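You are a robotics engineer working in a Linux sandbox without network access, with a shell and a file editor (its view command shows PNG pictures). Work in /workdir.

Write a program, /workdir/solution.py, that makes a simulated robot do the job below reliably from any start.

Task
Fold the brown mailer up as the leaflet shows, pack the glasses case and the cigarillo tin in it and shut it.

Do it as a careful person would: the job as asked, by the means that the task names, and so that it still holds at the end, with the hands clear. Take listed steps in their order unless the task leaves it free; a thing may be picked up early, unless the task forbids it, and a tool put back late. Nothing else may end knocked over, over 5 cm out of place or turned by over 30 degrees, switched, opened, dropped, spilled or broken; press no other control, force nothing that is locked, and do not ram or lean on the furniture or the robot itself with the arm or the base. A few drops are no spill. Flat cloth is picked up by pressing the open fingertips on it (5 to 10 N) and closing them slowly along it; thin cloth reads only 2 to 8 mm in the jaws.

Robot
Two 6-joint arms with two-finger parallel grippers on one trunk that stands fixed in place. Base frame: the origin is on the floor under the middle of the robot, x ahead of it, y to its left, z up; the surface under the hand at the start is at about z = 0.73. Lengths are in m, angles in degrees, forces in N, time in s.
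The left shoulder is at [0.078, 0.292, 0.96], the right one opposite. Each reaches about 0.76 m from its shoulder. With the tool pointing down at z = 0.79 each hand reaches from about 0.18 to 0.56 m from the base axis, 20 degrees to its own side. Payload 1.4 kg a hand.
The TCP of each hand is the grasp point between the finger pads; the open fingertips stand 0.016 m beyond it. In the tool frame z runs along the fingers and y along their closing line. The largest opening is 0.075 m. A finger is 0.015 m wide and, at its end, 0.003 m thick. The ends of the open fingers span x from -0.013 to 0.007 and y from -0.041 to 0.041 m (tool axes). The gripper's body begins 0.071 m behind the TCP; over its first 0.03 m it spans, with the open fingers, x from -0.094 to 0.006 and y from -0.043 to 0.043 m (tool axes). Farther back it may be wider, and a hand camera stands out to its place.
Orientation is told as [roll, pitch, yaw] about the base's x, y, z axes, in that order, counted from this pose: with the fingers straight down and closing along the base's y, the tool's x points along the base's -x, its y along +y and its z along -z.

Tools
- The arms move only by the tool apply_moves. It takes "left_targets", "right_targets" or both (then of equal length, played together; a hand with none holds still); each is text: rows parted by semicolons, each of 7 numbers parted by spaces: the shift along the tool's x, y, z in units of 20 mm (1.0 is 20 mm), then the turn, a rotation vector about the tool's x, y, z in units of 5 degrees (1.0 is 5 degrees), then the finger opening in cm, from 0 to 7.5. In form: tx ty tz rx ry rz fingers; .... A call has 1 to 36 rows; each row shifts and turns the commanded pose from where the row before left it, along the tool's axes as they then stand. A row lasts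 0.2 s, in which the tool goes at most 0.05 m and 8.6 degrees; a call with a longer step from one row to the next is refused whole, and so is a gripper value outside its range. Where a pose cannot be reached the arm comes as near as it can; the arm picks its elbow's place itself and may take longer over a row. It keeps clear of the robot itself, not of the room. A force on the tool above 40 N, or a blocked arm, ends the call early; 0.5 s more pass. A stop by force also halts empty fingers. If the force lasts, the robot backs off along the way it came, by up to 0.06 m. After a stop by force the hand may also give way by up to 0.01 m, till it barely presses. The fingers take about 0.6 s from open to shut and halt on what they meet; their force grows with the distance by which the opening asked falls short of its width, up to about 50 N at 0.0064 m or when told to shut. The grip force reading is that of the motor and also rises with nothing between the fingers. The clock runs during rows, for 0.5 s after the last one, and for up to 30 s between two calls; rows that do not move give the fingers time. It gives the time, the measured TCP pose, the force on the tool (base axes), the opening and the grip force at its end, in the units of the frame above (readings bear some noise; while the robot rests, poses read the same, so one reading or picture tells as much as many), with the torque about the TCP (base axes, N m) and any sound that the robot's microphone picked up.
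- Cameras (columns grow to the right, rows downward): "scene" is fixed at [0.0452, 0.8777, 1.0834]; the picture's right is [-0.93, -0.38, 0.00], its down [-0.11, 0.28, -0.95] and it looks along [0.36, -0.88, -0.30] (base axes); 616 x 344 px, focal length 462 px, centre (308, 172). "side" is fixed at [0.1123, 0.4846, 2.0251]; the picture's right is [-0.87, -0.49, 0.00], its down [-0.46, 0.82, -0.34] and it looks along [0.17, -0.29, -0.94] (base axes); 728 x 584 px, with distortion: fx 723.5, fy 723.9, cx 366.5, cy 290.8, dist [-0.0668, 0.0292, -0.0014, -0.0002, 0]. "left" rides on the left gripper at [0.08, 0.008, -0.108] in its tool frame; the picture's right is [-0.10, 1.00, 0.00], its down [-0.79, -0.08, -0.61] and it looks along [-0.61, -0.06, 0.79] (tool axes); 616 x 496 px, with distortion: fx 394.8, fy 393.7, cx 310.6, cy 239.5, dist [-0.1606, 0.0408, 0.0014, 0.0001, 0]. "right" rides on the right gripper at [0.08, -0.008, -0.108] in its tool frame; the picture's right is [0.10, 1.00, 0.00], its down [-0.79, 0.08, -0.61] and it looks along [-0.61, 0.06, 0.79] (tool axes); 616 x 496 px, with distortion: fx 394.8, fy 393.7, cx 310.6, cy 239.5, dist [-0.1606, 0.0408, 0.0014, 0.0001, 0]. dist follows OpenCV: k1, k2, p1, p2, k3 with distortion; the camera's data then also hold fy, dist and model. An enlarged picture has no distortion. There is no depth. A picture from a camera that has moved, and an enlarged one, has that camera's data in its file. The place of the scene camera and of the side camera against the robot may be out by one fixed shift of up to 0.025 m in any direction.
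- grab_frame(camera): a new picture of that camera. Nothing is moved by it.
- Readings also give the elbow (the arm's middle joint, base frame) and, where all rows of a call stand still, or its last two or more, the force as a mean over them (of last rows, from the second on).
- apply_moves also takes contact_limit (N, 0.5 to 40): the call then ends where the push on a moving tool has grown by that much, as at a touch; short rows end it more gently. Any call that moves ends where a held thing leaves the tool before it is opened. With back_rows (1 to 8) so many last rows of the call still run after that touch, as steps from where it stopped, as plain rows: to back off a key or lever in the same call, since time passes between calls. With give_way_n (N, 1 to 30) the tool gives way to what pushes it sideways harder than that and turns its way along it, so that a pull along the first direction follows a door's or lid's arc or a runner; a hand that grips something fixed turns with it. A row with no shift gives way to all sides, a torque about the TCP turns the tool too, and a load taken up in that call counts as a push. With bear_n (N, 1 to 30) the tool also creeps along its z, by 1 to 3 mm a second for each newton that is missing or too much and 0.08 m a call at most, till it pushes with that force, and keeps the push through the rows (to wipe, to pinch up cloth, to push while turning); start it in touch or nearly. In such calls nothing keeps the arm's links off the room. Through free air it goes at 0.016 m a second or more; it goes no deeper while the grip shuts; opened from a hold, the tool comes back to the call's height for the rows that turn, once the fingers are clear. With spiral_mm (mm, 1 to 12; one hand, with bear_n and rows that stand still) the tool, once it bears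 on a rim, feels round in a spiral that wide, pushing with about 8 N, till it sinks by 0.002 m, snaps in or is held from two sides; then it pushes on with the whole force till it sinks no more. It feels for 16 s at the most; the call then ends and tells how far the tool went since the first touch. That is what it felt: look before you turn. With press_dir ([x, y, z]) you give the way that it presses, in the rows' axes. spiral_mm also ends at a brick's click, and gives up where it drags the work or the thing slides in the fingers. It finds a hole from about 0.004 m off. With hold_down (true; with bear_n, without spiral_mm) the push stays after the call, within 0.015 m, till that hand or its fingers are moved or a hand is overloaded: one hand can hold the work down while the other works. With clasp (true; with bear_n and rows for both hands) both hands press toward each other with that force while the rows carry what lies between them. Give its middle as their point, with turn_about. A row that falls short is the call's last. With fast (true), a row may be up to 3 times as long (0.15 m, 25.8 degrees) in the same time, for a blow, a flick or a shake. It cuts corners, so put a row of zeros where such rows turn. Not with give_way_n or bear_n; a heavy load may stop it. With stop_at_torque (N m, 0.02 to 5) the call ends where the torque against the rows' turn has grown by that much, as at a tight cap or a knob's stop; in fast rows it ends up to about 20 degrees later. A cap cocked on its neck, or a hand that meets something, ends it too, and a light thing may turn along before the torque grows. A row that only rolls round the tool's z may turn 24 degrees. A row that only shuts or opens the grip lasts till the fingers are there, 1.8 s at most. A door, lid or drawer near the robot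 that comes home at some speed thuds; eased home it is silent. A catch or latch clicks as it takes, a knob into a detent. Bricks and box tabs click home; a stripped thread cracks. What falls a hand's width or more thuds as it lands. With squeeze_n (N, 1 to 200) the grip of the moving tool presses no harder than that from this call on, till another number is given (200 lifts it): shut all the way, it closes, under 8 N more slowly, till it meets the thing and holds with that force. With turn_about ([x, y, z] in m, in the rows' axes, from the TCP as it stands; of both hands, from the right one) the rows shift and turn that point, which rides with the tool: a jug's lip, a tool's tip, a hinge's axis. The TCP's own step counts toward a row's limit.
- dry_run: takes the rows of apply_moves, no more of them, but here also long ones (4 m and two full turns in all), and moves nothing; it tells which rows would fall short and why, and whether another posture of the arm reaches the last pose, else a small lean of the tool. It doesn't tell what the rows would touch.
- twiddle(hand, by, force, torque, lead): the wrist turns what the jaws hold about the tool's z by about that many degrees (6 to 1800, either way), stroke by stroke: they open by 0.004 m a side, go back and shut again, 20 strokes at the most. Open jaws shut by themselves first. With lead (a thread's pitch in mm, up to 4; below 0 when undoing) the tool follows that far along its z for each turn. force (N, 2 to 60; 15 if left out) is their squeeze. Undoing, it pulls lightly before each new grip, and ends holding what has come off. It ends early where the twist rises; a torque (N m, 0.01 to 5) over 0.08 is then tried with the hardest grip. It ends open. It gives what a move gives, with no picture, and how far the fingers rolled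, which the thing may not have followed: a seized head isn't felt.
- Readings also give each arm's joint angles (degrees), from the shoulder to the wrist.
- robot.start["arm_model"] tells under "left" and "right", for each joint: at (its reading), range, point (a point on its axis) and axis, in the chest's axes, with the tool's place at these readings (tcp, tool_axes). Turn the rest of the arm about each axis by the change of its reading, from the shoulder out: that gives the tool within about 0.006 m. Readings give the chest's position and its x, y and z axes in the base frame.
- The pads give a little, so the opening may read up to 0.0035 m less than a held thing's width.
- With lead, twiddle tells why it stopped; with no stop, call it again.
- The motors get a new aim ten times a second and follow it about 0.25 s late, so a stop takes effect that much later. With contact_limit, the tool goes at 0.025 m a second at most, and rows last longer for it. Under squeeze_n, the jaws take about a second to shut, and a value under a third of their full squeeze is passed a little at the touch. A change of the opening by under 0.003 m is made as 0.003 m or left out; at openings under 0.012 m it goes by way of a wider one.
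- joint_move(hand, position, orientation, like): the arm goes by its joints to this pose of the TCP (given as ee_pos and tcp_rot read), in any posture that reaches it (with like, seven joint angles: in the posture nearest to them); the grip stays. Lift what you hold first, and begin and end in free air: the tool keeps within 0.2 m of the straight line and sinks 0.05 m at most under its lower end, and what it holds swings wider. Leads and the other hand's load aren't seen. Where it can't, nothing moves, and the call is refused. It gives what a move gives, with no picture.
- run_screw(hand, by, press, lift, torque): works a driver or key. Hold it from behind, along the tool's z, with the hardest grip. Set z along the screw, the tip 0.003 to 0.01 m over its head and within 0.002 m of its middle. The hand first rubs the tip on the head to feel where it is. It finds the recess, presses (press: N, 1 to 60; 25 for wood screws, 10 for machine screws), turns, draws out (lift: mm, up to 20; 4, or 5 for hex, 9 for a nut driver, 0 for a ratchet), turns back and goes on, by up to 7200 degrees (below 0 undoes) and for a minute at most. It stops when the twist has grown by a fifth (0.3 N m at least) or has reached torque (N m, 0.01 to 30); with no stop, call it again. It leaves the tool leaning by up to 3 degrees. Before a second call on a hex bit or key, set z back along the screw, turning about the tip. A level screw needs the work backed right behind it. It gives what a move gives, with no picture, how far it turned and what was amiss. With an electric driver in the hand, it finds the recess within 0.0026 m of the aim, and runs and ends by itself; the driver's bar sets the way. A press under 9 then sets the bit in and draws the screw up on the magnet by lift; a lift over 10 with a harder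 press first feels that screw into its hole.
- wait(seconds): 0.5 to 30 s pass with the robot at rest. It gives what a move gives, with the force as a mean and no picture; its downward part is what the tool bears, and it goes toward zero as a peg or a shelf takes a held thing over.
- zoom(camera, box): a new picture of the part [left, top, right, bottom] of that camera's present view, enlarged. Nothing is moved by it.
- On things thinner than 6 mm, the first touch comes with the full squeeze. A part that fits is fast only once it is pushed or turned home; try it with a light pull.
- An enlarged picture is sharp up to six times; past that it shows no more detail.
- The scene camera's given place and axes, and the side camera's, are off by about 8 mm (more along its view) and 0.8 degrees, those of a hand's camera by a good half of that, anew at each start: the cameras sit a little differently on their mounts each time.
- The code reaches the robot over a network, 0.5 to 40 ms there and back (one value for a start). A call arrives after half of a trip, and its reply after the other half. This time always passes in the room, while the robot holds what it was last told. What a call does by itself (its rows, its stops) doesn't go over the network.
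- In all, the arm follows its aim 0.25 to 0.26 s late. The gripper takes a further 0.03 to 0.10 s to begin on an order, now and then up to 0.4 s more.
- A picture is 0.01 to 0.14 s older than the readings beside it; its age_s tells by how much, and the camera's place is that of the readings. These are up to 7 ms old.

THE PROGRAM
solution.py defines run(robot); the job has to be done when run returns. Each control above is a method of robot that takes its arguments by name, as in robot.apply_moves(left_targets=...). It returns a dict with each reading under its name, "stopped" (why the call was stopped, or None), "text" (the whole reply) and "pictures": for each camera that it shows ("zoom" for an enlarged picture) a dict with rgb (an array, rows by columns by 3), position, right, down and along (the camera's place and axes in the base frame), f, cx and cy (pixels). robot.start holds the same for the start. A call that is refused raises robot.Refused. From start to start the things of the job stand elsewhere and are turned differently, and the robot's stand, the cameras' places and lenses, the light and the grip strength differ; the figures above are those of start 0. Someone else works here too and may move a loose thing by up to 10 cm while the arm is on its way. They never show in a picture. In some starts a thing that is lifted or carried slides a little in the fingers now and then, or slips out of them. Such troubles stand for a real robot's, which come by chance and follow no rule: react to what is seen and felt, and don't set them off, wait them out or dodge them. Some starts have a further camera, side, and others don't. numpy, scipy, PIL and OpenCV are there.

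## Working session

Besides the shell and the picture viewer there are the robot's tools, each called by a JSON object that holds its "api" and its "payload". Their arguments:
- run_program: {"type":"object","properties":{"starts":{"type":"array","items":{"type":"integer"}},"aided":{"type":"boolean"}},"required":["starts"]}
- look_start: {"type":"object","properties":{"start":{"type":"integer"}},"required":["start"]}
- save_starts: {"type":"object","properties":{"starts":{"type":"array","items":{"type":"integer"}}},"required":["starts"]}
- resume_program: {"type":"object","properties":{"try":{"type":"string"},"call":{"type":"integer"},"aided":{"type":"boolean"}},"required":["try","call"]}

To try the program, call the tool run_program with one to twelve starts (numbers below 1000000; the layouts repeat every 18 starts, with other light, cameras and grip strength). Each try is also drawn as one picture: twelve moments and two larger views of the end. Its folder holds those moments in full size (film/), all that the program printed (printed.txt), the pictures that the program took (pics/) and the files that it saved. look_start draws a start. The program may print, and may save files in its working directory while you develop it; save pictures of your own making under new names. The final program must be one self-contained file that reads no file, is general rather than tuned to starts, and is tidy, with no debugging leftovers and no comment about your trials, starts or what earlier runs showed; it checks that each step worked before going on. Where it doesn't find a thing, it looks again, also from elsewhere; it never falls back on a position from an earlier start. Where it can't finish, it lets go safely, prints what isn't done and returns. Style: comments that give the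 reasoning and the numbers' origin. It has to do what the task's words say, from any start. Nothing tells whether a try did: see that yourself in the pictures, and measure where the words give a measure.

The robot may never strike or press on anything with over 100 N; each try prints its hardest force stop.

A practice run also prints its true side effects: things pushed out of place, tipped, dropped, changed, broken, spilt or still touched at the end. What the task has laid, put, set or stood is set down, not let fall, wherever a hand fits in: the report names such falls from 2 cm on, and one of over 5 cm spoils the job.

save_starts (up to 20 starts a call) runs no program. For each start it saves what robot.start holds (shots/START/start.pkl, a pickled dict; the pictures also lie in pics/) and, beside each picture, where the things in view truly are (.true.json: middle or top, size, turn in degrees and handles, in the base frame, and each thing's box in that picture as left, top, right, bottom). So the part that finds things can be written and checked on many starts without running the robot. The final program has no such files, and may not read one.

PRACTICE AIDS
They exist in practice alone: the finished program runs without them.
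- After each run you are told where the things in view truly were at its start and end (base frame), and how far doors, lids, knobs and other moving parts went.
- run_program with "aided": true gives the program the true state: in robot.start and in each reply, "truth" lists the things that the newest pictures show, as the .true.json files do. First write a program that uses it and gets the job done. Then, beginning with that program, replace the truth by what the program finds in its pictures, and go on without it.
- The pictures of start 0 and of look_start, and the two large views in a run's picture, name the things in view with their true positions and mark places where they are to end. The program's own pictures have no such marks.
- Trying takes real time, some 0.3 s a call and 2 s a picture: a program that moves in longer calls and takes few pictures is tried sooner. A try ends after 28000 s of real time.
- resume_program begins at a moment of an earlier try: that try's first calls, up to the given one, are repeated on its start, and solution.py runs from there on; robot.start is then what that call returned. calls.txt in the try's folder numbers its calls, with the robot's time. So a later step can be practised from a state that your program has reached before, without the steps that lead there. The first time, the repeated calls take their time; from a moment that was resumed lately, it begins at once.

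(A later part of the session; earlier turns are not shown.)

```bash
cd /workdir/dev && cat job.py dbg.py e18.py loc.py
```

```text
CREASE = {'left': 'L', 'right': 'R'}
NOBODY = np.array([[0, 0, 9.0, 0]])

def lean(yaw=0, pitch=0, roll=0):
    """Hand attitude in the box frame; pitch points the fingers toward the lid, roll toward the left."""
    return turn(U, roll) @ turn(V, -pitch) @ turn(UP, yaw) @ R0

def rise(e, deg):
    """Along a panel that lay in direction e and has risen by deg, and the way in which it folds on."""
    t = np.radians(deg)
    return e * np.cos(t) + UP * np.sin(t), UP * np.cos(t) - e * np.sin(t)

def slack(w, up=0.0):
    return w._replace(p=w.p + UP * up, force=FREE)

class Job(Rig):
    def angle(self, *names):
        return sum(self.world.angles()[n] for n in names)
    def lift_off(self, h, by=0.04):
        a = self.arm[h].aim
        self.move({h: [slack(a), slack(a, by)]})
    def holds(self, h, places):
        s = SIDE[h]
        leans = [(-60, 10, 20), (-90, 5, 15), (0, 15, 20), (-60, 20, 35), (0, 30, 35), (-30, 35, 20)]
        return [self.way((u, s * v, 3), lean(s * yaw, pitch, -s * roll), 0, (0, 0, -16)) for u, v in places for yaw, pitch, roll in leans]
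    def hold(self, h, w):
        self.travel(h, slack(w, 0.02))
        self.move({h: [slack(w), w]}, step=0.01)
    def pair(self, h, options, plan, places):
        """Has the other hand hold the card down, and gives an option for hand h that leaves both of them room."""
        g = OTHER[h]
        if self.arm[g].aim.force.any():
            try: return self.best(h, options, plan, least=0.003)
            except Halt: self.lift_off(g)
        kin = self.arm[g].kin
        holds = [(w, balls(kin, kin.ik(w.p, w.R, kin.guess(w.p))[0], 0)) for w in self.holds(g, places) if self.room(g, [w], NOBODY) > 0.005]
        holds = [(w, b) for w, b in holds if self.world.off_card(b[b[:, 2] > TABLE + 0.03]) > 0.002]
        found = []
        for o in options:
            spare = self.room(h, plan(o), NOBODY)
            if spare < -0.005: continue
            swept = self.swept(h, plan(o))
            found += [(min(spare, apart(swept, b) - 0.012, 0.03), o, w) for w, b in holds]
            if found and max(f[0] for f in found) > 0.015: break
        if not found or max(f[0] for f in found) < -0.005: raise Halt('no room for both arms')
        spare, o, w = max(found, key=lambda f: f[0])
        self.note('pair %.3f %s hold %s' % (spare, o, self.inB(w.p).round()))
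        self.hold(g, w)
        return o
    def edge_lift(self, c, e, length, R, N=5):
        pad = np.sign(R[:, 1] @ e)
        at = lambda r, z, f=(0, 0, 0): self.way(c + e * r + UP * z, R, 7.5, f, pad)
        near = [at(length + 6, 30), at(length + 5, 9)]
        lift = [at(length + 5, 0, -1.5 * UP), at(length, 0, -N * e - 2 * UP)]
        for deg in range(0, 61, 10):
            r, t = rise(e, deg)
            lift.append(self.way(c + UP + r * length, R, 7.5, t - r * N * (1 - deg / 150), pad))
        off = [at(length * 0.57 + 8, length * 0.86), at(length + 10, length * 0.7)]
        return near, lift, off
    def pinch_lift(self, c, e, length, R, top=49, press=12):
        pad = np.sign(R[:, 1] @ e)
        axis = np.cross(e, UP)
        heel = c - e * (75 - length) / 2 + UP * 3
        first = turn(axis, -2.3) @ R
        near = [self.way(heel + UP * z, first, 7.5, pad=-pad) for z in (30, 9)]
        land = [self.way(heel, first, 7.5, pad=-pad), self.way(heel, first, 7.5, -press * UP, -pad)]
        gap = (length + (75 - length) / 2) / 10
        roll = [self.way(heel, turn(axis, deg) @ R, gap, -press * UP, -pad)._replace(grip=0) for deg in range(-2, top + 1, 3)]
        return near, land, roll
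    def overfold(self, c, e, length, R, start, top, drop=15):
        pad = np.sign(R[:, 1] @ e)
        down = R[:, 2] / -R[2, 2]
        out = []
        for deg in np.linspace(start, top, 24):
            r, t = rise(e, deg)
            tip = r * length + down * min(drop, length * r[2] - 3) if deg < 84 else r * (length - drop) - down * np.clip(deg - 84, 0, 60) / 60
            out.append(self.way(c + UP * 1.5 + tip - t * 1.5, R, 7.5, t - r * np.interp(deg, (45, 75), (3, 0)), pad))
        return [slack(out[0])._replace(p=out[0].p + self.world.frame()[0] @ e * 0.01)] + out
    def crease_flat(self, h, names, options, e, length, top, places):
        """options: (place on the hinge, yaw, lean along the hinge)"""
        attitude = lambda o: turn(np.cross(UP, e), 6) @ turn(e, o[2]) @ turn(UP, o[1]) @ R0
        def plan(o):
            ways = self.overfold(o[0], e, length, attitude(o), 20, top)
            return [self.edge_lift(o[0], e, length, attitude(o))[0][1], ways[8], ways[16], ways[-1]]
        o = self.pair(h, options, plan, places)
        c, R = o[0], attitude(o)
        near = self.edge_lift(c, e, length, R)[0]
        self.travel(h, near[0])
        self.move({h: near[1:]}, step=0.012)
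        self.look(h)
        near, lift, off = self.edge_lift(c, e, length, R)
        self.move({h: near[1:]})
        self.settle(h)
        self.move({h: lift}, step=0.004, rest=4); self.note('lifted')
        self.move({h: off}, step=0.01)
        self.look(h); self.note('let go')
        if self.angle(*names) < 6: raise Halt('the %s did not come up' % names[-1])
        ways = self.overfold(c, e, length, R, self.angle(*names), top)
        self.move({h: ways[:1]}, step=0.015)
        self.move({h: ways[1:]}, step=0.007, rest=12); self.note('over')
        back = [slack(w) for w in self.overfold(c, e, length, R, 0.6 * top - 12, top)[:0:-4]]
        self.move({h: back + [slack(back[-1], 0.04)]}, step=0.015)
        self.look(h); self.note('rest')
    def back_ear(self, h):
        s = SIDE[h]
        self.crease_flat(h, ['bear' + CREASE[h]], [(np.array([88, s * 95, 0]), 0, -s * p) for p in (0, 10, 20, 30)], s * V, 54.3, 150, [(0, 130), (0, 155)])
    def front_wall(self, h):
        s = SIDE[h]
        self.crease_flat(h, ['front'], [(np.array([-59, s * v, 0]), s * y, s * r) for r in (0, 12, 24) for v in (25,) for y in (90, -90)], -U, 68, 158, [(30, 85), (30, 105)])
    def hook(self, h):
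        s = SIDE[h]
        self.crease_flat(h, ['top' + CREASE[h], 'inner' + CREASE[h]], [(np.array([-8, s * 172, 0]), 0, -s * p) for p in (0, 10, 20, 30)], s * V, 66.3, 175, [(0, 70), (0, 130)])
    def on_panel(self, name, uv, along, edge, grip, force=(0, 0, 0), **folds):
        """The jaws astride a panel, folded as given: fingertips at uv of the blank, fingers along one way of it, their straight edge facing another."""
        Rs, ts = fold({**self.world.angles(), **folds})
        R, t = Rs[NAMES.index(name)], ts[NAMES.index(name)]
        z = unit(along); x = unit(edge - z * (z @ edge))
        return self.way(R @ [*uv, 0] + t * 1000, R @ np.column_stack([x, np.cross(z, x), z]), grip, force)
    def front_ear(self, h):
        s, name = SIDE[h], 'fear' + CREASE[h]
        at = lambda deg, grip=0, wall=86: self.on_panel(name, (-98, s * 130), U, -s * V, grip, **{'front': wall, name: deg})
        self.pair(h, [0], lambda o: [at(0, 4), at(50), at(100), at(152)], [(0, 130), (0, 155)])
        first = at(0, 4)
        self.travel(h, slack(first, 0.05))
        self.move({h: [first]}); self.note('astride')
        self.move({h: [at(0)]}, rest=2, squeeze_n=20)
        self.move({h: [at(deg) for deg in range(8, 153, 8)]}, deg=8.3, rest=12); self.note('over')
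        self.move({h: [at(deg) for deg in range(140, 89, -10)] + [at(90, 2)]}, rest=1)
        self.lift_off(h, 0.05)
        self.look(h); self.note('rest')

import pickle, os
np.set_printoptions(precision=1, suppress=True, linewidth=200)
def truth(r):
    return {t['name'].replace('brown mailer', '').strip() or 'box': t for t in r.get('truth', [])}
SHORT = {'front wall': 'front', 'back wall': 'back', 'lid': 'lid'}
for _s, _n in (('left', 'L'), ('right', 'R')):
    SHORT.update({_s + ' front ear': 'fear' + _n, _s + ' back ear': 'bear' + _n, _s + ' outer wall': 'outer' + _n, _s + ' wall top': 'top' + _n, _s + ' inner wall': 'inner' + _n, _s + ' lid wing': 'wing' + _n})
def tangles(r):
    return {SHORT.get(n, 'flap' if 'flap' in n else n): t['now'] for n, t in truth(r).items() if 'now' in t}
def angles(r):
    T = truth(r)
    s = ' '.join('%s=%.0f' % (n, a) for n, a in tangles(r).items() if abs(a) > 0.7)
    if 'box' in T: s += ' box %s %s t%s' % (T['box']['centre'], T['box']['yaw'] + 90, T['box']['tilt'])
    return s
def zoom(robot, c, p, half):
    cam = robot.start['pictures'].get(c) or CAMS[c]; d = np.array(p) - cam['position']
    H, W = cam['rgb'].shape[:2]
    z = d @ cam['along']; x = cam['cx'] + cam['f'] * (d @ cam['right']) / z; y = cam['cy'] + cam['f'] * (d @ cam['down']) / z
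    w = cam['f'] * half / z
    return robot.zoom(camera=c, box=[int(max(0, x - w * W / H)), int(max(0, y - w)), int(min(W, x + w * W / H)), int(min(H, y + w))])
CAMS = {}
class Counted:
    def __init__(self, robot, n=0): self._r, self.n, self.start, self.Refused = robot, n, robot.start, robot.Refused
    def __getattr__(self, k):
        def f(**kw):
            self.n += 1
            return getattr(self._r, k)(**kw)
        return f
def save(rig, name):
    r = rig.robot; rig.robot = None
    CAMS.update({c: p for c, p in r.start['pictures'].items() if c in ('scene', 'side')})
    pickle.dump(dict(n=r.n, cams=CAMS, last=rig.last, world={k: v for k, v in vars(rig.world).items() if k != 'kin'}, kin={h: vars(k) for h, k in rig.world.kin.items()},
                     arm={h: {k: tuple(v) if k in ('aim', 'cmd') else v for k, v in vars(a).items() if k not in ('world', 'kin')} for h, a in rig.arm.items()},
                     extra={k: v for k, v in vars(rig).items() if k not in ('robot', 'last', 'world', 'arm')}), open('%s.pkl' % name, 'wb'))
    rig.robot = r
    print('SAVED', name, 'at call', r.n)
def load(robot, path, cls=None):
    d = pickle.load(open(path, 'rb'))
    rig = object.__new__(cls or Aided); rig.robot = Counted(robot, d['n']); rig.last = d['last']; CAMS.update(d['cams'])
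    rig.robot.start = dict(robot.start, pictures=dict(CAMS))
    rig.world = object.__new__(World); vars(rig.world).update(d['world']); rig.world.kin = {}
    rig.arm = {}; vars(rig).update(d['extra'])
    for h in HANDS:
        k = rig.world.kin[h] = object.__new__(Kin); vars(k).update(d['kin'][h])
        a = rig.arm[h] = object.__new__(Arm); vars(a).update(d['arm'][h]); a.aim, a.cmd = Way(*a.aim[:3], np.r_[a.aim[3], 0, 0, 0][:6]), Way(*a.cmd[:3]); a.world, a.kin = rig.world, k
    return rig
class Aided(Job):
    pics = False
    def __init__(self, robot):
        Job.__init__(self, Counted(robot)); self.true_box()
    def true_box(self):
        T = truth(self.last); W = self.world
        if 'box' in T:
            W.x[W.at['box']] = [*T['box']['centre'][:2], np.radians(T['box']['yaw'] + 90)]
            for k, sd in enumerate((0.0005, 0.0005, 0.005)): W.loosen(W.at['box'].start + k, sd, keep=False)
        for n, v in tangles(self.last).items():
            if n in HINGES: W.set_fold(n, v, 0.3)
    def look(self, h, tips=False):
        self.true_box(); W = self.world
        s = self.shoot(h); t = self.find_tips(s) if tips else None
        if t is not None: self.tips[h].append(t); W.mount[h] = np.median(self.tips[h], 0)
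        f = W.update(s, tries=6 if tips else 1)
        print('  look', h, None if t is None else t * 1000, f['good'], f['seen'], '%.1f' % f['cost'], np.degrees(W.x[W.at[h]]), np.degrees(W.local[h]))
    def note(self, tag):
        print('%5.1f #%d %s | %s | %s' % (self.last['time_s'], self.robot.n, tag, angles(self.last), ' '.join('%s F%s' % (self.inB(a.true()[0] + a.true()[1] @ TIP).round(), a.force.round()) for a in self.arm.values())))
        if self.pics and not tag.startswith('pair'): zoom(self.robot, 'scene', self.B(20, 0, 50), 0.16)
    def calib(self):
        self.tips = {h: [] for h in HANDS}
        z = FREE
        self.move({'left': [Way(np.array([0.27, 0.5, 0.98]), turn(UP, 30) @ R0, 7.5, z)], 'right': [Way(np.array([0.3, -0.35, 0.98]), R0, 7.5, z)]}, step=0.04, deg=8)
        for h, sg in SIDE.items():
            home = self.arm[h].aim
            for u, v, zz, yaw, tilt in ((60, 100, 150, 0, 0), (20, 120, 100, -60, 20), (60, 60, 100, 50, 10)):
                p = self.B(u, sg * v, zz)
                out = unit(np.r_[(p - [0.06, sg * 0.3, 0])[:2], 0])
                far = np.linalg.norm((p - [0.06, sg * 0.3, 0])[:2])
                R = turn(np.cross(out, UP), tilt + max(0, far - 0.42) * 200) @ turn(UP, np.degrees(np.arctan2(out[1], out[0])) + sg * yaw) @ R0
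                self.move({h: [Way(p, R, 7.5, z)]}, rest=2, step=0.04, deg=8)
                self.look(h, True)
            self.move({h: [home]}, step=0.04, deg=8)
def run(robot):
    j = load(robot, '/workdir/runs/023_start2/near.pkl'); h = 'left'; a = j.arm[h]
    j.lift_off(h); j.lift_off('right'); j.hold('right', j.way((0, -60, 3), lean(90, 0, 25), 0, (0, 0, -16)))
    def show(tag, R, e):
        p, Rt = a.true()
        print(tag, angles(j.last), 'pad', j.inB(p + Rt @ (TIP + [0, np.sign(R[:, 1] @ e) * a.opening / 2, 0])), 'lag', np.degrees(a.lag), 'F', a.force @ j.world.frame()[0], j.last[h + '_grasp_force'])
    for names, c, L, top in ((['bearL'], np.array([88, 95, 0]), 54.3, 115), (['topL', 'innerL'], np.array([-8, 169, 0]), 69.3, 115)):
        e = V; R = turn(np.cross(UP, e), 6) @ R0
        near = j.edge_lift(c, e, L, R)[0]
        j.travel(h, near[0]); j.move({h: near[1:]}, step=0.012); j.look(h)
        near, lift, off = j.edge_lift(c, e, L, R, 6)
        j.move({h: near[1:]}); j.settle(h)
        j.move({h: lift[:3]}, step=0.004); show('push', R, e)
        for w in lift[3:-1]:
            j.move({h: [w]}, step=0.006); show('lift', R, e)
        j.move({h: off}, step=0.01); show('off', R, e)
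        st = sum(tangles(j.last)[n] for n in names)
        if st < 6: continue
        ways = j.overfold(c, e, L, R, st, top)
        j.move({h: ways[:1]}, step=0.015); j.move({h: ways[1:10]}, step=0.008)
        for k in range(10, len(ways), 3):
            j.move({h: ways[k:k + 3]}, step=0.007); show('over', R, e)
        j.move({h: [slack(w) for w in ways[:12:-3]]}, step=0.015); show('back', R, e)
        j.move({h: [slack(w) for w in ways[13:17]]}, step=0.007); show('again', R, e)
        j.move({h: [slack(ways[12]), slack(ways[12], 0.04)]}, step=0.015); show('rest', R, e)
    save(j, 'hook')
import sys, time, copy, pickle, traceback
sys.path.insert(0, '/workdir/dev')
from sim import Sim
for f in 'base vis body est arm job'.split(): exec(compile(open('/workdir/dev/%s.py' % f).read(), f, 'exec'))
np.set_printoptions(precision=1, suppress=True, linewidth=220)
LAG_GAIN = np.zeros(6)
class Loc(Job):
    quiet = False
    def __init__(self, sim, err=0):
        Job.__init__(self, sim); self.err = err
        for h in HANDS:
            self.world.x[self.world.at[h]] = 0; self.arm[h].sync(sim.start)
            sim.off[h] = err * np.radians([0.12, 0.12, 0.15, 0.25, 0.25, 0.6]) * sim.rng.normal(size=6)
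        self.look()
    def look(self, h=None, *a, **k):
        s, W = self.robot, self.world
        p, yaw, tilt = s.pose(); n = s.rng.normal
        W.x[W.at['box']] = [p[0] + n() * self.err * 0.0006, p[1] + n() * self.err * 0.0006, np.radians(yaw + n() * self.err * 0.4)]
        W.x[W.at['fold']] = np.radians([a + (abs(a) > 3) * n() * self.err * 2 for a in s.angles().values()])
    def note(self, tag):
        s = self.robot; p, yaw, tilt = s.pose(); s.frames.append(s.snap(tag[:30]))
        for k in [k for k in s.touch if k[0] == 'board' and k[1] in ('case', 'tin')]: del s.touch[k]
        t = s.touched()
        if not self.quiet: print('%5.1f %s | %s | box %.0f %.0f %.1f t%.0f | %s' % (s.d.time, tag, ' '.join('%s=%.0f' % (n, a) for n, a in s.angles().items() if abs(a) > 1.5), p[0] * 1000, p[1] * 1000, yaw, tilt, t))
def keep(j, name): pickle.dump(j, open('/tmp/%s.pkl' % name, 'wb'))
def back(name):
    j = pickle.load(open('/tmp/%s.pkl' % name, 'rb')); j.robot.frames = []; return j
def attempt(f):
    try: f()
    except Halt as e: print('HALT', e)
def why(j, h, ways, other=None):
    kin = j.arm[h].kin; q = kin.guess(ways[0].p)
    for w in ways:
        q, err = kin.ik(w.p, w.R, q); b = balls(kin, q, w.grip)
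        print('  ', h, j.inB(w.p), 'err %.3f' % err, np.degrees(q).round(), 'beam %.3f' % off_box(b[:, :3], b[:, 3], *BEAM), 'card %.3f' % j.world.off_card(b), '' if other is None else 'other %.3f' % apart(b, other))
import mujoco
def contacts(j, pat):
    s = j.robot; f = np.zeros(6); out = []
    for i, c in enumerate(s.d.contact):
        n = s.gname[c.geom1] + '/' + s.gname[c.geom2]
        if pat in n:
            mujoco.mj_contactForce(s.m, s.d, i, f)
            if f[0] > 0.02: out.append('%s at %s n%s N%.1f T%.1f' % (n, j.inB(c.pos), (c.frame[:3] @ j.world.frame()[0] * 10).round(), f[0], np.hypot(f[1], f[2])))
    return '; '.join(out)
def trace(j, fn, t0=0, t1=1e9):
    s = j.robot
    def adv(T, aim=None):
        Sim.advance(s, T, aim)
        if t0 <= s.d.time <= t1: print('   %.1f' % s.d.time, fn())
    s.advance = adv
```

```bash
cd /workdir/dev && cat sim.py
```

```text
"""My own practice model of the cell (from my measurements), with the robot's call interface."""
import mujoco, pickle, json, glob, numpy as np, cv2
exec(open('/workdir/dev/base.py').read()); exec(open('/workdir/dev/vis.py').read())
from scipy.spatial import ConvexHull
HINGES = NAMES[1:]
LENGTH = dict(front=190, back=190, lid=175, flap=164, fear=62, bear=62, outer=118, top=112, inner=112, wing=105)
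LONG = {'front': 'front wall', 'back': 'back wall', 'lid': 'lid', 'flap': 'flap'}
for s_, n_ in (('left', 'L'), ('right', 'R')):
    LONG.update({'fear' + n_: s_ + ' front ear', 'bear' + n_: s_ + ' back ear', 'outer' + n_: s_ + ' outer wall', 'top' + n_: s_ + ' wall top', 'inner' + n_: s_ + ' inner wall', 'wing' + n_: s_ + ' lid wing'})
S = lambda a: ' '.join('%.6g' % x for x in np.ravel(a))
def boxv(x, y, z): return np.array([(a, b, c) for a in x for b in y for c in z], float)
def cyl(c, ax, r, a, b, n=10):
    ax = unit(ax); e = unit(np.cross(ax, [0.3, 0.5, 0.8])); f = np.cross(ax, e)
    return np.array([np.array(c) + ax * t + r * (e * np.cos(k) + f * np.sin(k)) for t in (a, b) for k in np.arange(n) * 2 * np.pi / n])
def finger():
    L = [(16, -6.5, 5.5, 3, 3), (-7, -28.5, 6, 6.5, 5), (-32, -52, 6, 15, 6), (-52, -79, 6, 22, 10)]
    lv = lambda z, a, b, tb, ta: [(a, 0, z), (b, 0, z), (a, ta, z), (b, tb, z)]
    return [np.array(lv(*a) + lv(*b), float) for a, b in zip(L, L[1:])] + [boxv((-94, 6), (0, 24), (-52, -69))]
class Refused(Exception): pass
class Sim:
    Refused = Refused
    def __init__(self, start=8, box=None, k=0.0005, seed=0, mu=0.5, muf=1.0, err=0.0, neg=100, lock=True):
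        st = self.st = pickle.load(open('/workdir/shots/%d/start.pkl' % start, 'rb'))
        T = {}
        for f in glob.glob('/workdir/shots/%d/pics/*.true.json' % start):
            T.update({t['name']: t for t in json.load(open(f))['things']})
        self.rng = rng = np.random.default_rng(seed)
        if 'grey parts board' not in T:
            G_ = [T[n] for n in ('glasses case', 'cigarillo tin') if n in T]
            T['grey parts board'] = dict(centre=[*np.mean([g['centre'][:2] for g in G_], 0), 0.734], size=[0.16, 0.17, 0.008], yaw=G_[0]['yaw'])
        b = T['brown mailer']; box = box or (*b['centre'][:2], b['yaw'] + 90)
        self.kin = {h: Kin(st['arm_model'][h], np.array(st['chest position'])) for h in HANDS}
        self.shape, meshes = {}, []
        def G(name, v, col, extra):
            meshes.append('<mesh name="%s" vertex="%s"/>' % (name, S(v))); self.shape[name] = (np.array(v), col)
            return '<geom name="%s" type="mesh" mesh="%s" %s/>' % (name, name, extra)
        def panel(n):
            P = PANELS[n]; poly = P['poly'].copy()
            if P['parent']:
                d = np.abs(np.cross(P['axis'], np.c_[poly, 0 * poly[:, 0]] - P['at'])[:, 2])
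                out = np.cross(P['axis'], UP)[:2] * -1
                poly[d < 1e-4] += out * 0.001
            if n.startswith('inner'): poly[:, 1] = np.clip(poly[:, 1], -0.2372, 0.2372)
            if n == 'base': poly = poly * [0.98, 0.99]
            v = np.array([(*p, z) for p in poly for z in (-HALF, HALF)])
            col = (110, 160, 205) if not n[:4] in ('fear', 'bear', 'wing') else (90, 190, 190)
            s = G(n, v, col, 'density="170" contype="1" conaffinity="7" friction="%g"' % mu)
            if P['parent']:
                kk = k * LENGTH[n.rstrip('LR')] * rng.uniform(1 - 4 * err * 0.05, 1 + 4 * err * 0.05)
                s = '<joint name="%s" pos="%s" axis="%s" stiffness="%g" damping="%g" armature="2e-5" range="%g 172"/>' % (n, S(P['at']), S(P['axis']), kk, kk * 0.04, -neg) + s
            return s + ''.join('<body name="%s">%s</body>' % (c, panel(c)) for c in NAMES if PANELS[c]['parent'] == n)
        w = '<geom name="table" type="plane" size="2 2 .1" pos="0 0 .73" friction="%g" contype="0" conaffinity="7"/>' % mu
        w += '<body name="base" pos="%g %g .7315" euler="0 0 %g"><freejoint name="box"/>%s</body>' % (*box, panel('base'))
        for n, col, m in (('grey parts board', (90, 90, 90), 0), ('glasses case', (160, 80, 30), 0.08), ('cigarillo tin', (40, 40, 190), 0.05)):
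            t = T[n]; v = boxv(*[(-s / 2, s / 2) for s in t['size']]); key = n.split()[-1]
            w += '<body name="%s" pos="%s" euler="0 0 %g">%s%s</body>' % (key, S(np.array(t['centre']) + [0, 0, 0.0005 * (m > 0)]), t['yaw'], '<freejoint/>' * (m > 0), G(key, v, col, 'mass="%g" friction=".5" contype="1" conaffinity="7"' % (m or 1)))
        w += G('beam', boxv((-0.1, 0.145), (-0.45, 0.45), (0.80, 0.89)), (70, 70, 70), 'contype="0" conaffinity="7"')
        act = eq = ''
        for i, h in enumerate(HANDS):
            K = self.kin[h]; ex = 'mass="0.02" contype="%d" conaffinity="%d" friction="%%g"' % (2 << i, 1 + (4 >> i))
            col = (75, 60, 60) if i == 0 else (60, 60, 80)
            tool = lambda v: K.p0 + np.array(v) / 1000 @ K.R0.T
            cam = boxv(*[(-12.5, 12.5)] * 3) @ turn([0, 1, 0], -38).T + [88, 8 - 16 * i, -118]
            parts = [[], [cyl(K.pt[1], K.pt[2] - K.pt[1], 0.03, 0.05, 0.26, 6)], [cyl(K.pt[3], K.pt[2] - K.pt[3], 0.03, 0.03, 0.22, 6)],
                     [cyl(K.pt[3], K.ax[3], 0.036, -0.032, 0.032), cyl(K.pt[4], K.ax[4], 0.03, -0.003, 0.052), np.r_[cyl(K.pt[4], K.ax[4], 0.025, -0.005, 0.005), cyl(K.pt[3], K.ax[4], 0.025, 0.02, 0.03)]],
                     [tool(cyl([-44, 0, 0], [0, 0, 1], 29, -130, -192))],
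                     [tool(v) for v in (boxv((-90, 4), (-43, 43), (-70, -85)), cyl([-44, 0, 0], [0, 0, 1], 29, -85, -129), boxv((-97, -75), (-13, 13), (-85, -108)), cam, boxv((-20, 80), (-4, 4), (-112, -120)))]]
            s = ''
            for j in range(6):
                kp = (80, 80, 80, 10, 10, 10)[j]; fr = kp * np.radians((0.4, 1.1, 0.75, 0.7, 0.65, 0.6)[j]) * rng.uniform(1 - 0.2 * err, 1 + 0.2 * err)
                s += '<body name="%s%d" gravcomp="1"><inertial pos="%s" mass="%g" diaginertia=".001 .001 .001"/><joint name="%s%d" pos="%s" axis="%s" armature="%g" frictionloss="%g" solreffriction=".004 1" solimpfriction=".9999 .9999 .001"/>' % (
                    h, j, S(K.pt[min(j + 1, 5)]), (0.3, 0.6, 0.5, 0.3, 0.3, 0.4)[j], h, j, S(K.pt[j]), S(K.ax[j]), 0.03 if j < 3 else 0.004, fr)
                s += ''.join(G('%s_%d%d' % (h, j, n), v, col, ex % 0.5) for n, v in enumerate(parts[j]))
                act += '<position joint="%s%d" kp="%g" kv="%g"/>' % (h, j, kp, kp * 0.1)
            for sg, nm in ((1, 'p'), (-1, 'm')):
                s += '<body name="%sf%s" gravcomp="1"><joint name="%sf%s" type="slide" axis="%s" range="-.001 .0375" armature="1" damping="60"/>' % (h, nm, h, nm, S(sg * K.R0[:, 1]))
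                s += ''.join(G('%s_f%s%d' % (h, nm, n), tool(v * [1, sg, 1]), col, ex % muf) for n, v in enumerate(finger())) + '</body>'
            act += '<position joint="%sfp" kp="30000" forcerange="-100 100"/>' % h
            eq += '<joint joint1="%sfp" joint2="%sfm" solref=".004 1" solimp=".999 .999 .001"/>' % (h, h)
            w += s + '</body>' * 6
        for sd in 'LR':
            eq += '<joint name="lock%s" joint1="inner%s" joint2="top%s" polycoef="3.1416 -1 0 0 0" active="false"/><joint name="lockb%s" joint1="outer%s" polycoef="1.5708 0 0 0 0" active="false"/>' % ((sd,) * 5)
        excl = ''.join('<exclude body1="%sfp" body2="%sfm"/>' % (h, h) for h in HANDS) + ''.join('<exclude body1="outer%s" body2="inner%s"/>' % (s, s) for s in '')
        xml = '<mujoco><option timestep=".002" integrator="implicitfast" cone="elliptic" impratio="10" tolerance="1e-7"/><default><geom solref=".005 1" solimp=".995 .999 .001"/></default><asset>%s</asset><worldbody>%s</worldbody><actuator>%s</actuator><equality>%s</equality><contact>%s</contact></mujoco>' % (''.join(meshes), w, act, eq, excl)
        m = self.m = mujoco.MjModel.from_xml_string(xml); d = self.d = mujoco.MjData(m)
        adr = lambda n: m.joint(n).qposadr[0]
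        self.hq = np.array([adr(n) for n in HINGES]); self.peak = np.zeros(16); self.relax = np.zeros(16)
        self.jq = {h: [adr('%s%d' % (h, j)) for j in range(6)] for h in HANDS}; self.fq = {h: [adr(h + 'fp'), adr(h + 'fm')] for h in HANDS}
        self.off = {h: np.zeros(6) for h in HANDS}
        self.cmd, self.qc, self.grip, self.squeeze = {}, {}, {}, {h: 50 for h in HANDS}
        for i, h in enumerate(HANDS):
            K = self.kin[h]; self.qc[h] = K.at.copy(); self.cmd[h] = K.fk(K.at)[:2]; self.grip[h] = 0.075
            d.qpos[self.fq[h]] = 0.0375; d.ctrl[7 * i + 6] = 0.0375
        self.faces = {}
        for n, (v, col) in self.shape.items():
            H = ConvexHull(v); fs = []
            for e in np.unique(np.round(H.equations, 4), axis=0):
                p = v[np.abs(v @ e[:3] + e[3]) < 1.5e-4]; c = p - p.mean(0)
                if len(p) < 3: continue
                a = unit(c[0]); fs.append((p[np.argsort(np.arctan2(c @ np.cross(e[:3], a), c @ a))], e[:3]))
            self.faces[n] = fs
        self.gname = [m.geom(i).name for i in range(m.ngeom)]
        self.lock, self.frames, self.every, self.touch, self.sound = lock, [], None, {}, []
        self.advance(0.1); self.start = dict(self.reply(), arm_model=st['arm_model'], pictures={}, **{'chest position': st['chest position']})
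    def __getstate__(self): return vars(self)
    def advance(self, T, aim=None):
        m, d = self.m, self.d; n = max(1, int(round(T / 0.02))); c0 = d.ctrl.copy()
        for k in range(n):
            for i, h in enumerate(HANDS):
                if aim and h in aim: d.ctrl[7 * i:7 * i + 6] = c0[7 * i:7 * i + 6] + (aim[h] - self.kin[h].at + self.off[h] - c0[7 * i:7 * i + 6]) * (k + 1) / n
                now = d.qpos[self.fq[h][0]]; g = self.grip[h] / 2 - 0.0005 * (self.grip[h] == 0); c = d.ctrl[7 * i + 6]
                d.ctrl[7 * i + 6] = max(np.clip(g, c - 0.0013, c + 0.0013), now - 2 * self.squeeze[h] / 30000 - (0.0003 if d.qvel[m.joint(h + 'fp').dofadr[0]] < -0.003 else 0))
            mujoco.mj_step(m, d, 10)
            th = np.degrees(d.qpos[self.hq]); rest = np.degrees(m.qpos_spring[self.hq])
            self.peak = np.maximum(self.peak, np.abs(th))
            fwd = np.maximum(27.5, 0.47 * self.peak); e = th - rest
            new = np.clip(rest, th - fwd, th + 27.5); e = th - new
            new += (np.maximum(e - 0.85 * fwd, 0) + np.minimum(e + 0.85 * 27.5, 0)) * 0.02 / 1.7
            m.qpos_spring[self.hq] = np.radians(new)
            A = dict(zip(HINGES, th))
            for sd in 'LR':
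                if self.lock and not d.eq_active[m.equality('lock' + sd).id] and abs(A['outer' + sd] - 90) < 6 and A['outer' + sd] + A['top' + sd] + A['inner' + sd] > 266:
                    d.eq_active[[m.equality('lock' + sd).id, m.equality('lockb' + sd).id]] = 1; self.sound.append('click')
            if k % 5 == 0:
                f = np.zeros(6); tot = {}
                for ci in np.nonzero((m.geom_contype[d.contact.geom1] > 1) | (m.geom_contype[d.contact.geom2] > 1) | (m.geom_bodyid[d.contact.geom1] > 1))[0]:
                    c = d.contact[ci]; mujoco.mj_contactForce(m, d, ci, f)
                    key = tuple(sorted((self.gname[c.geom1], self.gname[c.geom2]))); tot[key] = tot.get(key, 0) + f[0]
                for key, v in tot.items():
                    if v > 0.05: self.touch[key] = max(self.touch.get(key, 0), v)
            if self.every and int(round(d.time / 0.02)) % int(self.every / 0.02) == 0: self.frames.append(self.snap())
    def snap(self, tag=''): return (self.d.time, self.d.xpos.copy(), self.d.xmat.copy(), tag)
    def angles(self): return dict(zip(HINGES, np.degrees(self.d.qpos[self.hq])))
    def pose(self, name='base'):
        b = self.d.body(name); R = b.xmat.reshape(3, 3)
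        return b.xpos.copy(), np.degrees(np.arctan2(R[1, 0], R[0, 0])), np.degrees(np.arccos(min(1, R[2, 2])))
    def touched(self):
        s = ' '.join('%s/%s:%.1f' % (*k, v) for k, v in self.touch.items()).replace('left_', 'L').replace('right_', 'R'); self.touch = {}
        return s
    def reply(self, text='', stopped=None):
        r = dict(time_s=self.d.time, text=text + ' '.join(self.sound), stopped=stopped, pictures={}); self.sound = []
        for i, h in enumerate(HANDS):
            K = self.kin[h]; q = self.d.qpos[self.jq[h]] + K.at - self.off[h]; p, R, J = K.jac(q)
            w = -np.linalg.solve(J.T, self.d.actuator_force[7 * i:7 * i + 6])
            r.update({h + '_ee_pos': p, h + '_tcp_rot': to_rpy(R), h + '_ft_force': w[:3], h + '_opening': max(0, self.d.qpos[self.fq[h]].sum()), h + '_grasp_force': max(0, -self.d.actuator_force[7 * i + 6] / 2),
                      h + '_joint angles': np.degrees(np.insert(q, 2, 0))})
        p, yaw, tilt = self.pose()
        r['truth'] = [dict(name='brown mailer', centre=list(np.round(p, 4)), yaw=round(yaw - 90, 1), tilt=round(tilt, 1))] + [dict(name='brown mailer ' + LONG[n], now=a, centre=[0, 0, 0], local=1) for n, a in self.angles().items()]
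        for n, full in (('case', 'glasses case'), ('tin', 'cigarillo tin')):
            p, yaw, tilt = self.pose(n); r['truth'].append(dict(name=full, centre=list(p), yaw=yaw, tilt=tilt))
        return r
    def apply_moves(self, left_targets=None, right_targets=None, squeeze_n=None, **kw):
        rows = {h: np.array([r.split() for r in t.split(';')], float) for h, t in zip(HANDS, (left_targets, right_targets)) if t}
        text = ''
        for h in rows:
            if squeeze_n: self.squeeze[h] = min(50, squeeze_n)
        for i in range(len(next(iter(rows.values())))):
            aim = {}
            for h, r in rows.items():
                p, R = self.cmd[h]; self.cmd[h] = (p + R @ r[i, :3] * 0.02, R @ rotmat(np.radians(r[i, 3:6] * 5)))
                aim[h], e = self.kin[h].ik(*self.cmd[h], self.qc[h], 10); self.qc[h] = aim[h]; self.grip[h] = r[i, 6] / 100
                if e > 0.003: text = h + ' hand out of reach'
            self.advance(0.2, aim)
        self.advance(0.5)
        return self.reply(text)
    def wait(self, seconds):
        self.advance(seconds); return self.reply()
    def draw(self, fr, eye, at, half, size=300):
        """Orthographic z-buffer drawing."""
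        z = unit(np.array(at) - eye); x = unit(np.cross(z, UP if abs(z[2]) < 0.99 else [1, 0, 0])); C = np.stack([x, np.cross(z, x), z], 1); s = size / 2 / half
        im = np.full((size, size, 3), 235, np.uint8); zb = np.full((size, size), 1e9, np.float32)
        for n, fs in self.faces.items():
            b = self.m.geom(n).bodyid[0]; R, t = fr[2][b].reshape(3, 3), fr[1][b]
            if n == 'beam' or n[-3:] in ('_10', '_20'): continue
            for p, nr in fs:
                nc = R @ nr @ C
                if nc[2] > -0.02: continue
                P = (p @ R.T + t - at) @ C * s + [size / 2, size / 2, 0]
                lo = np.clip(np.floor(P[:, :2].min(0)).astype(int), 0, size); hi = np.clip(np.ceil(P[:, :2].max(0)).astype(int) + 1, 0, size)
                if (hi <= lo).any(): continue
                mk = np.zeros((hi[1] - lo[1], hi[0] - lo[0]), np.uint8); q = np.round((P[:, :2] - lo) * 16).astype(np.int32)
                cv2.fillConvexPoly(mk, q, 1, shift=4); cv2.polylines(mk, [q], True, 2, shift=4)
                D = np.clip(P[0, 2] - (nc[0] * (np.arange(lo[0], hi[0])[None] - P[0, 0]) + nc[1] * (np.arange(lo[1], hi[1])[:, None] - P[0, 1])) / nc[2], P[:, 2].min(), P[:, 2].max())
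                Z, I = zb[lo[1]:hi[1], lo[0]:hi[0]], im[lo[1]:hi[1], lo[0]:hi[0]]
                k = (mk > 0) & (D < Z); Z[k] = D[k]; col = np.array(self.shape[n][1]) * (0.85 + 0.35 * abs(R @ nr @ unit([-0.4, 0.3, 0.85]))) * (1.5 if '_' in n else 1)
                I[k] = np.minimum(col, 255); I[k & (mk == 2)] = col * 0.45
        cv2.putText(im, '%.1f %s' % (fr[0], fr[3]), (2, 12), 0, 0.42, (0, 0, 200), 1)
        return im
    def film(self, frames, views=((-1, 0.7, 0.7),), at=(0, 0, 0.06), half=0.2, cols=6, size=260, path='/workdir/pics/a.png'):
        b = self.m.body('base').id; rows = []
        for a in range(0, len(frames), cols):
            for e in views:
                r = []
                for fr in frames[a:a + cols]:
                    R = frames[0][2][b].reshape(3, 3); R = rotmat(UP * np.arctan2(R[1, 0], R[0, 0])); c = np.r_[frames[0][1][b][:2], 0.73] + R @ at
                    r.append(self.draw(fr, c + R @ e, c, half, size))
                rows.append(np.hstack(r + [r[0] * 0] * (cols - len(r))))
        cv2.imwrite(path, np.vstack(rows))
```

```bash
cd /workdir && cat runs/025_start2/printed.txt | cut -c1-260; ls start0/pics; ls shots/2/pics
```

```text
  look left None 82 100 0.4 [ 0.6  1.1 -1.5  1.4  2.1  1.1 -0.1  0.1  1.   1. ] [-0.  -0.  -0.   0.  -0.1  0.1]
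push  box [0.346, 0.141, 0.731] -16.0 t0 pad [ 86.6 153.9  -0.2] lag [-2.3  0.3 -0.8 -1.2  6.6 -2.1] F [1.3 6.9 0.2] 0.1
lift bearL=7 box [0.346, 0.141, 0.731] -16.0 t0 pad [ 86.7 152.9   5.7] lag [-2.2  1.5  0.5 -2.4  6.3 -2. ] F [ 1.1  6.7 -1. ] 0.2
lift bearL=15 box [0.346, 0.141, 0.731] -16.0 t0 pad [ 86.4 151.7  13. ] lag [-2.2  1.7  0.5 -1.9  5.9 -2.2] F [ 0.9  6.9 -0.6] 0.2
lift bearL=27 box [0.346, 0.141, 0.731] -16.0 t0 pad [ 86.7 147.4  24.2] lag [-2.   1.1  0.6 -1.5  5.4 -1.9] F [-0.3  5.2  0.4] 0.2
lift bearL=38 box [0.346, 0.141, 0.731] -16.0 t0 pad [ 86.8 141.1  33.4] lag [-1.8  0.9  0.4 -1.   4.7 -1.7] F [0.8 4.5 0.6] 0.5
lift bearL=47 box [0.346, 0.141, 0.731] -16.0 t0 pad [ 87.1 134.9  39.6] lag [-1.7  0.9  0.4 -0.6  4.  -2. ] F [0.  4.3 0.7] 0.5
off bearL=19 box [0.346, 0.141, 0.731] -16.0 t0 pad [ 89.3 161.8  39. ] lag [ 0.2 -1.5  1.1  0.2 -0.4  0.8] F [-2.6 -1.3  1.3] 0.2
over bearL=62 box [0.347, 0.141, 0.731] -16.0 t0 pad [ 84.  118.2  27.8] lag [-0.8  1.7  0.9 -1.1  1.2 -1.1] F [ 0.8  1.5 -1.7] 0.1
over bearL=75 box [0.347, 0.141, 0.731] -16.0 t0 pad [ 83.8 107.1  32.4] lag [-0.7  2.   0.6 -0.9  0.7 -1.1] F [ 0.1  0.6 -1.6] 0.1
over bearL=87 box [0.347, 0.141, 0.731] -16.0 t0 pad [84.  96.3 34.6] lag [-0.7  1.8  0.4 -0.8  0.8 -0.9] F [ 1.9  2.  -1.9] 0.1
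over bearL=99 box [0.347, 0.141, 0.731] -16.0 t0 pad [83.7 89.2 35.3] lag [-0.8  1.6 -0.1  0.4  0.8 -1. ] F [ 1.6  1.2 -2. ] 0.1
over bearL=111 box [0.347, 0.141, 0.731] -16.0 t0 pad [84.6 81.5 34.2] lag [-0.8  0.4 -0.3  0.7  0.8 -1.1] F [ 2.9  1.8 -1.6] 0.0
back bearL=72 box [0.347, 0.141, 0.731] -16.0 t0 pad [ 82.7 110.4  35.2] lag [ 0.1  0.1  1.3 -0.7 -0.   0.7] F [ 0.4  0.5 -0.5] 0.0
again bearL=75 box [0.347, 0.141, 0.731] -16.0 t0 pad [ 84.1 107.4  37.9] lag [-0.6  1.   0.5 -0.3  0.5 -0.8] F [-0.3  1.8 -0.2] 0.1
rest bearL=55 box [0.347, 0.141, 0.731] -16.0 t0 pad [ 88.8 120.4  73.4] lag [ 0.5  1.8  0.1 -0.5  0.5  0.8] F [-0.2 -0.3 -0.7] 0.0
  look left None 58 70 1.0 [ 0.6  1.1 -1.6  1.4  2.1  1.  -0.1  0.1  1.   1. ] [ 0.  -0.  -0.  -0.  -0.2 -0.1]
push bearL=55 box [0.347, 0.141, 0.731] -16.0 t0 pad [ -5.7 246.3  -0.4] lag [-2.2  0.7 -1.  -4.9  7.1 -2.6] F [ 2.2  8.3 -1.1] 0.3
lift innerL=2 topL=2 outerL=2 bearL=55 box [0.347, 0.141, 0.731] -16.0 t0 pad [ -5.7 245.7  10. ] lag [-2.2  1.1 -0.3 -5.2  6.9 -2.6] F [ 0.4  6.5 -1.7] 0.1
lift innerL=8 topL=8 outerL=2 bearL=55 box [0.347, 0.141, 0.731] -16.0 t0 pad [ -6.2 242.3  23.3] lag [-2.1  0.9 -0.4 -4.   6.6 -2.5] F [ 0.4  7.8 -0.2] 0.5
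lift innerL=15 topL=15 bearL=55 box [0.347, 0.141, 0.731] -16.0 t0 pad [ -6.2 236.   35. ] lag [-1.9  0.8 -0.7 -3.2  6.1 -2.2] F [-0.   7.8  0.9] 0.3
lift innerL=20 topL=20 bearL=55 box [0.347, 0.141, 0.731] -16.0 t0 pad [ -5.9 228.4  45.2] lag [-1.7  0.6 -1.4 -2.7  5.6 -1.9] F [2.1 6.1 0.9] 0.2
lift innerL=27 topL=21 bearL=55 box [0.347, 0.141, 0.731] -16.0 t0 pad [ -5.5 222.   51.7] lag [-1.8  0.5 -1.3 -3.   4.9 -2.2] F [2.3 6.4 2.3] 0.0
off innerL=8 topL=5 bearL=55 box [0.347, 0.141, 0.731] -16.0 t0 pad [-10.1 248.5  49.7] lag [ 0.2 -1.3  1.  -0.4 -0.3  0.8] F [-2.5 -0.9 -0.1] 0.1
over innerL=30 topL=25 outerL=6 bearL=55 box [0.347, 0.141, 0.731] -16.0 t0 pad [-10.  203.7  44. ] lag [-0.8  1.  -0.5 -1.7  2.8 -1.2] F [ 2.   3.9 -1.4] 0.1
over innerL=33 topL=28 outerL=11 bearL=55 box [0.347, 0.141, 0.731] -16.0 t0 pad [-10.4 189.1  53. ] lag [-0.8  0.7 -0.2 -1.4  1.9 -1.3] F [ 1.9  3.  -0.1] 0.0
over innerL=37 topL=37 outerL=10 bearL=55 box [0.347, 0.141, 0.731] -16.0 t0 pad [-11.4 175.8  53.6] lag [-0.9  1.3 -0.6 -0.3  2.1 -1.4] F [ 2.8  2.6 -0.3] 0.1
over innerL=37 outerL=10 topL=53 bearL=55 box [0.347, 0.141, 0.731] -16.0 t0 pad [-11.1 164.2  53.8] lag [-0.8  1.  -0.5  0.4  2.6 -1.3] F [ 1.7  3.1 -0.4] 0.0
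over innerL=37 outerL=9 topL=70 bearL=55 box [0.347, 0.141, 0.731] -16.0 t0 pad [-11.1 153.3  50.8] lag [-1.   0.7 -0.5  0.5  2.5 -1.1] F [1.4 2.6 0.6] 0.0
back innerL=22 topL=44 outerL=6 bearL=55 box [0.347, 0.141, 0.731] -16.0 t0 pad [ -9.2 190.4  51.5] lag [ 0.2 -0.5  0.5 -0.7  0.6  0.8] F [-3.  -0.7  0.1] 0.0
again innerL=24 topL=50 outerL=4 bearL=55 box [0.347, 0.141, 0.731] -16.0 t0 pad [-11.5 183.1  50. ] lag [-0.4  1.6 -0.5 -0.8  0.7 -1. ] F [ 3.   2.  -0.9] 0.0
rest innerL=17 topL=33 bearL=55 box [0.347, 0.141, 0.731] -16.0 t0 pad [ -9.5 204.4  84.5] lag [ 0.2  1.   1.3 -1.3  0.2  0.6] F [-1.1 -0.5 -2.7] 0.0
SAVED hook at call 75
000_left.json
000_left.png
000_right.json
000_right.png
000_scene.json
000_scene.png
000_side.json
000_side.png
000_left.json
000_left.png
000_left.true.json
000_right.json
000_right.png
000_right.true.json
000_scene.json
000_scene.png
000_scene.true.json
000_side.json
000_side.png
000_side.true.json
```

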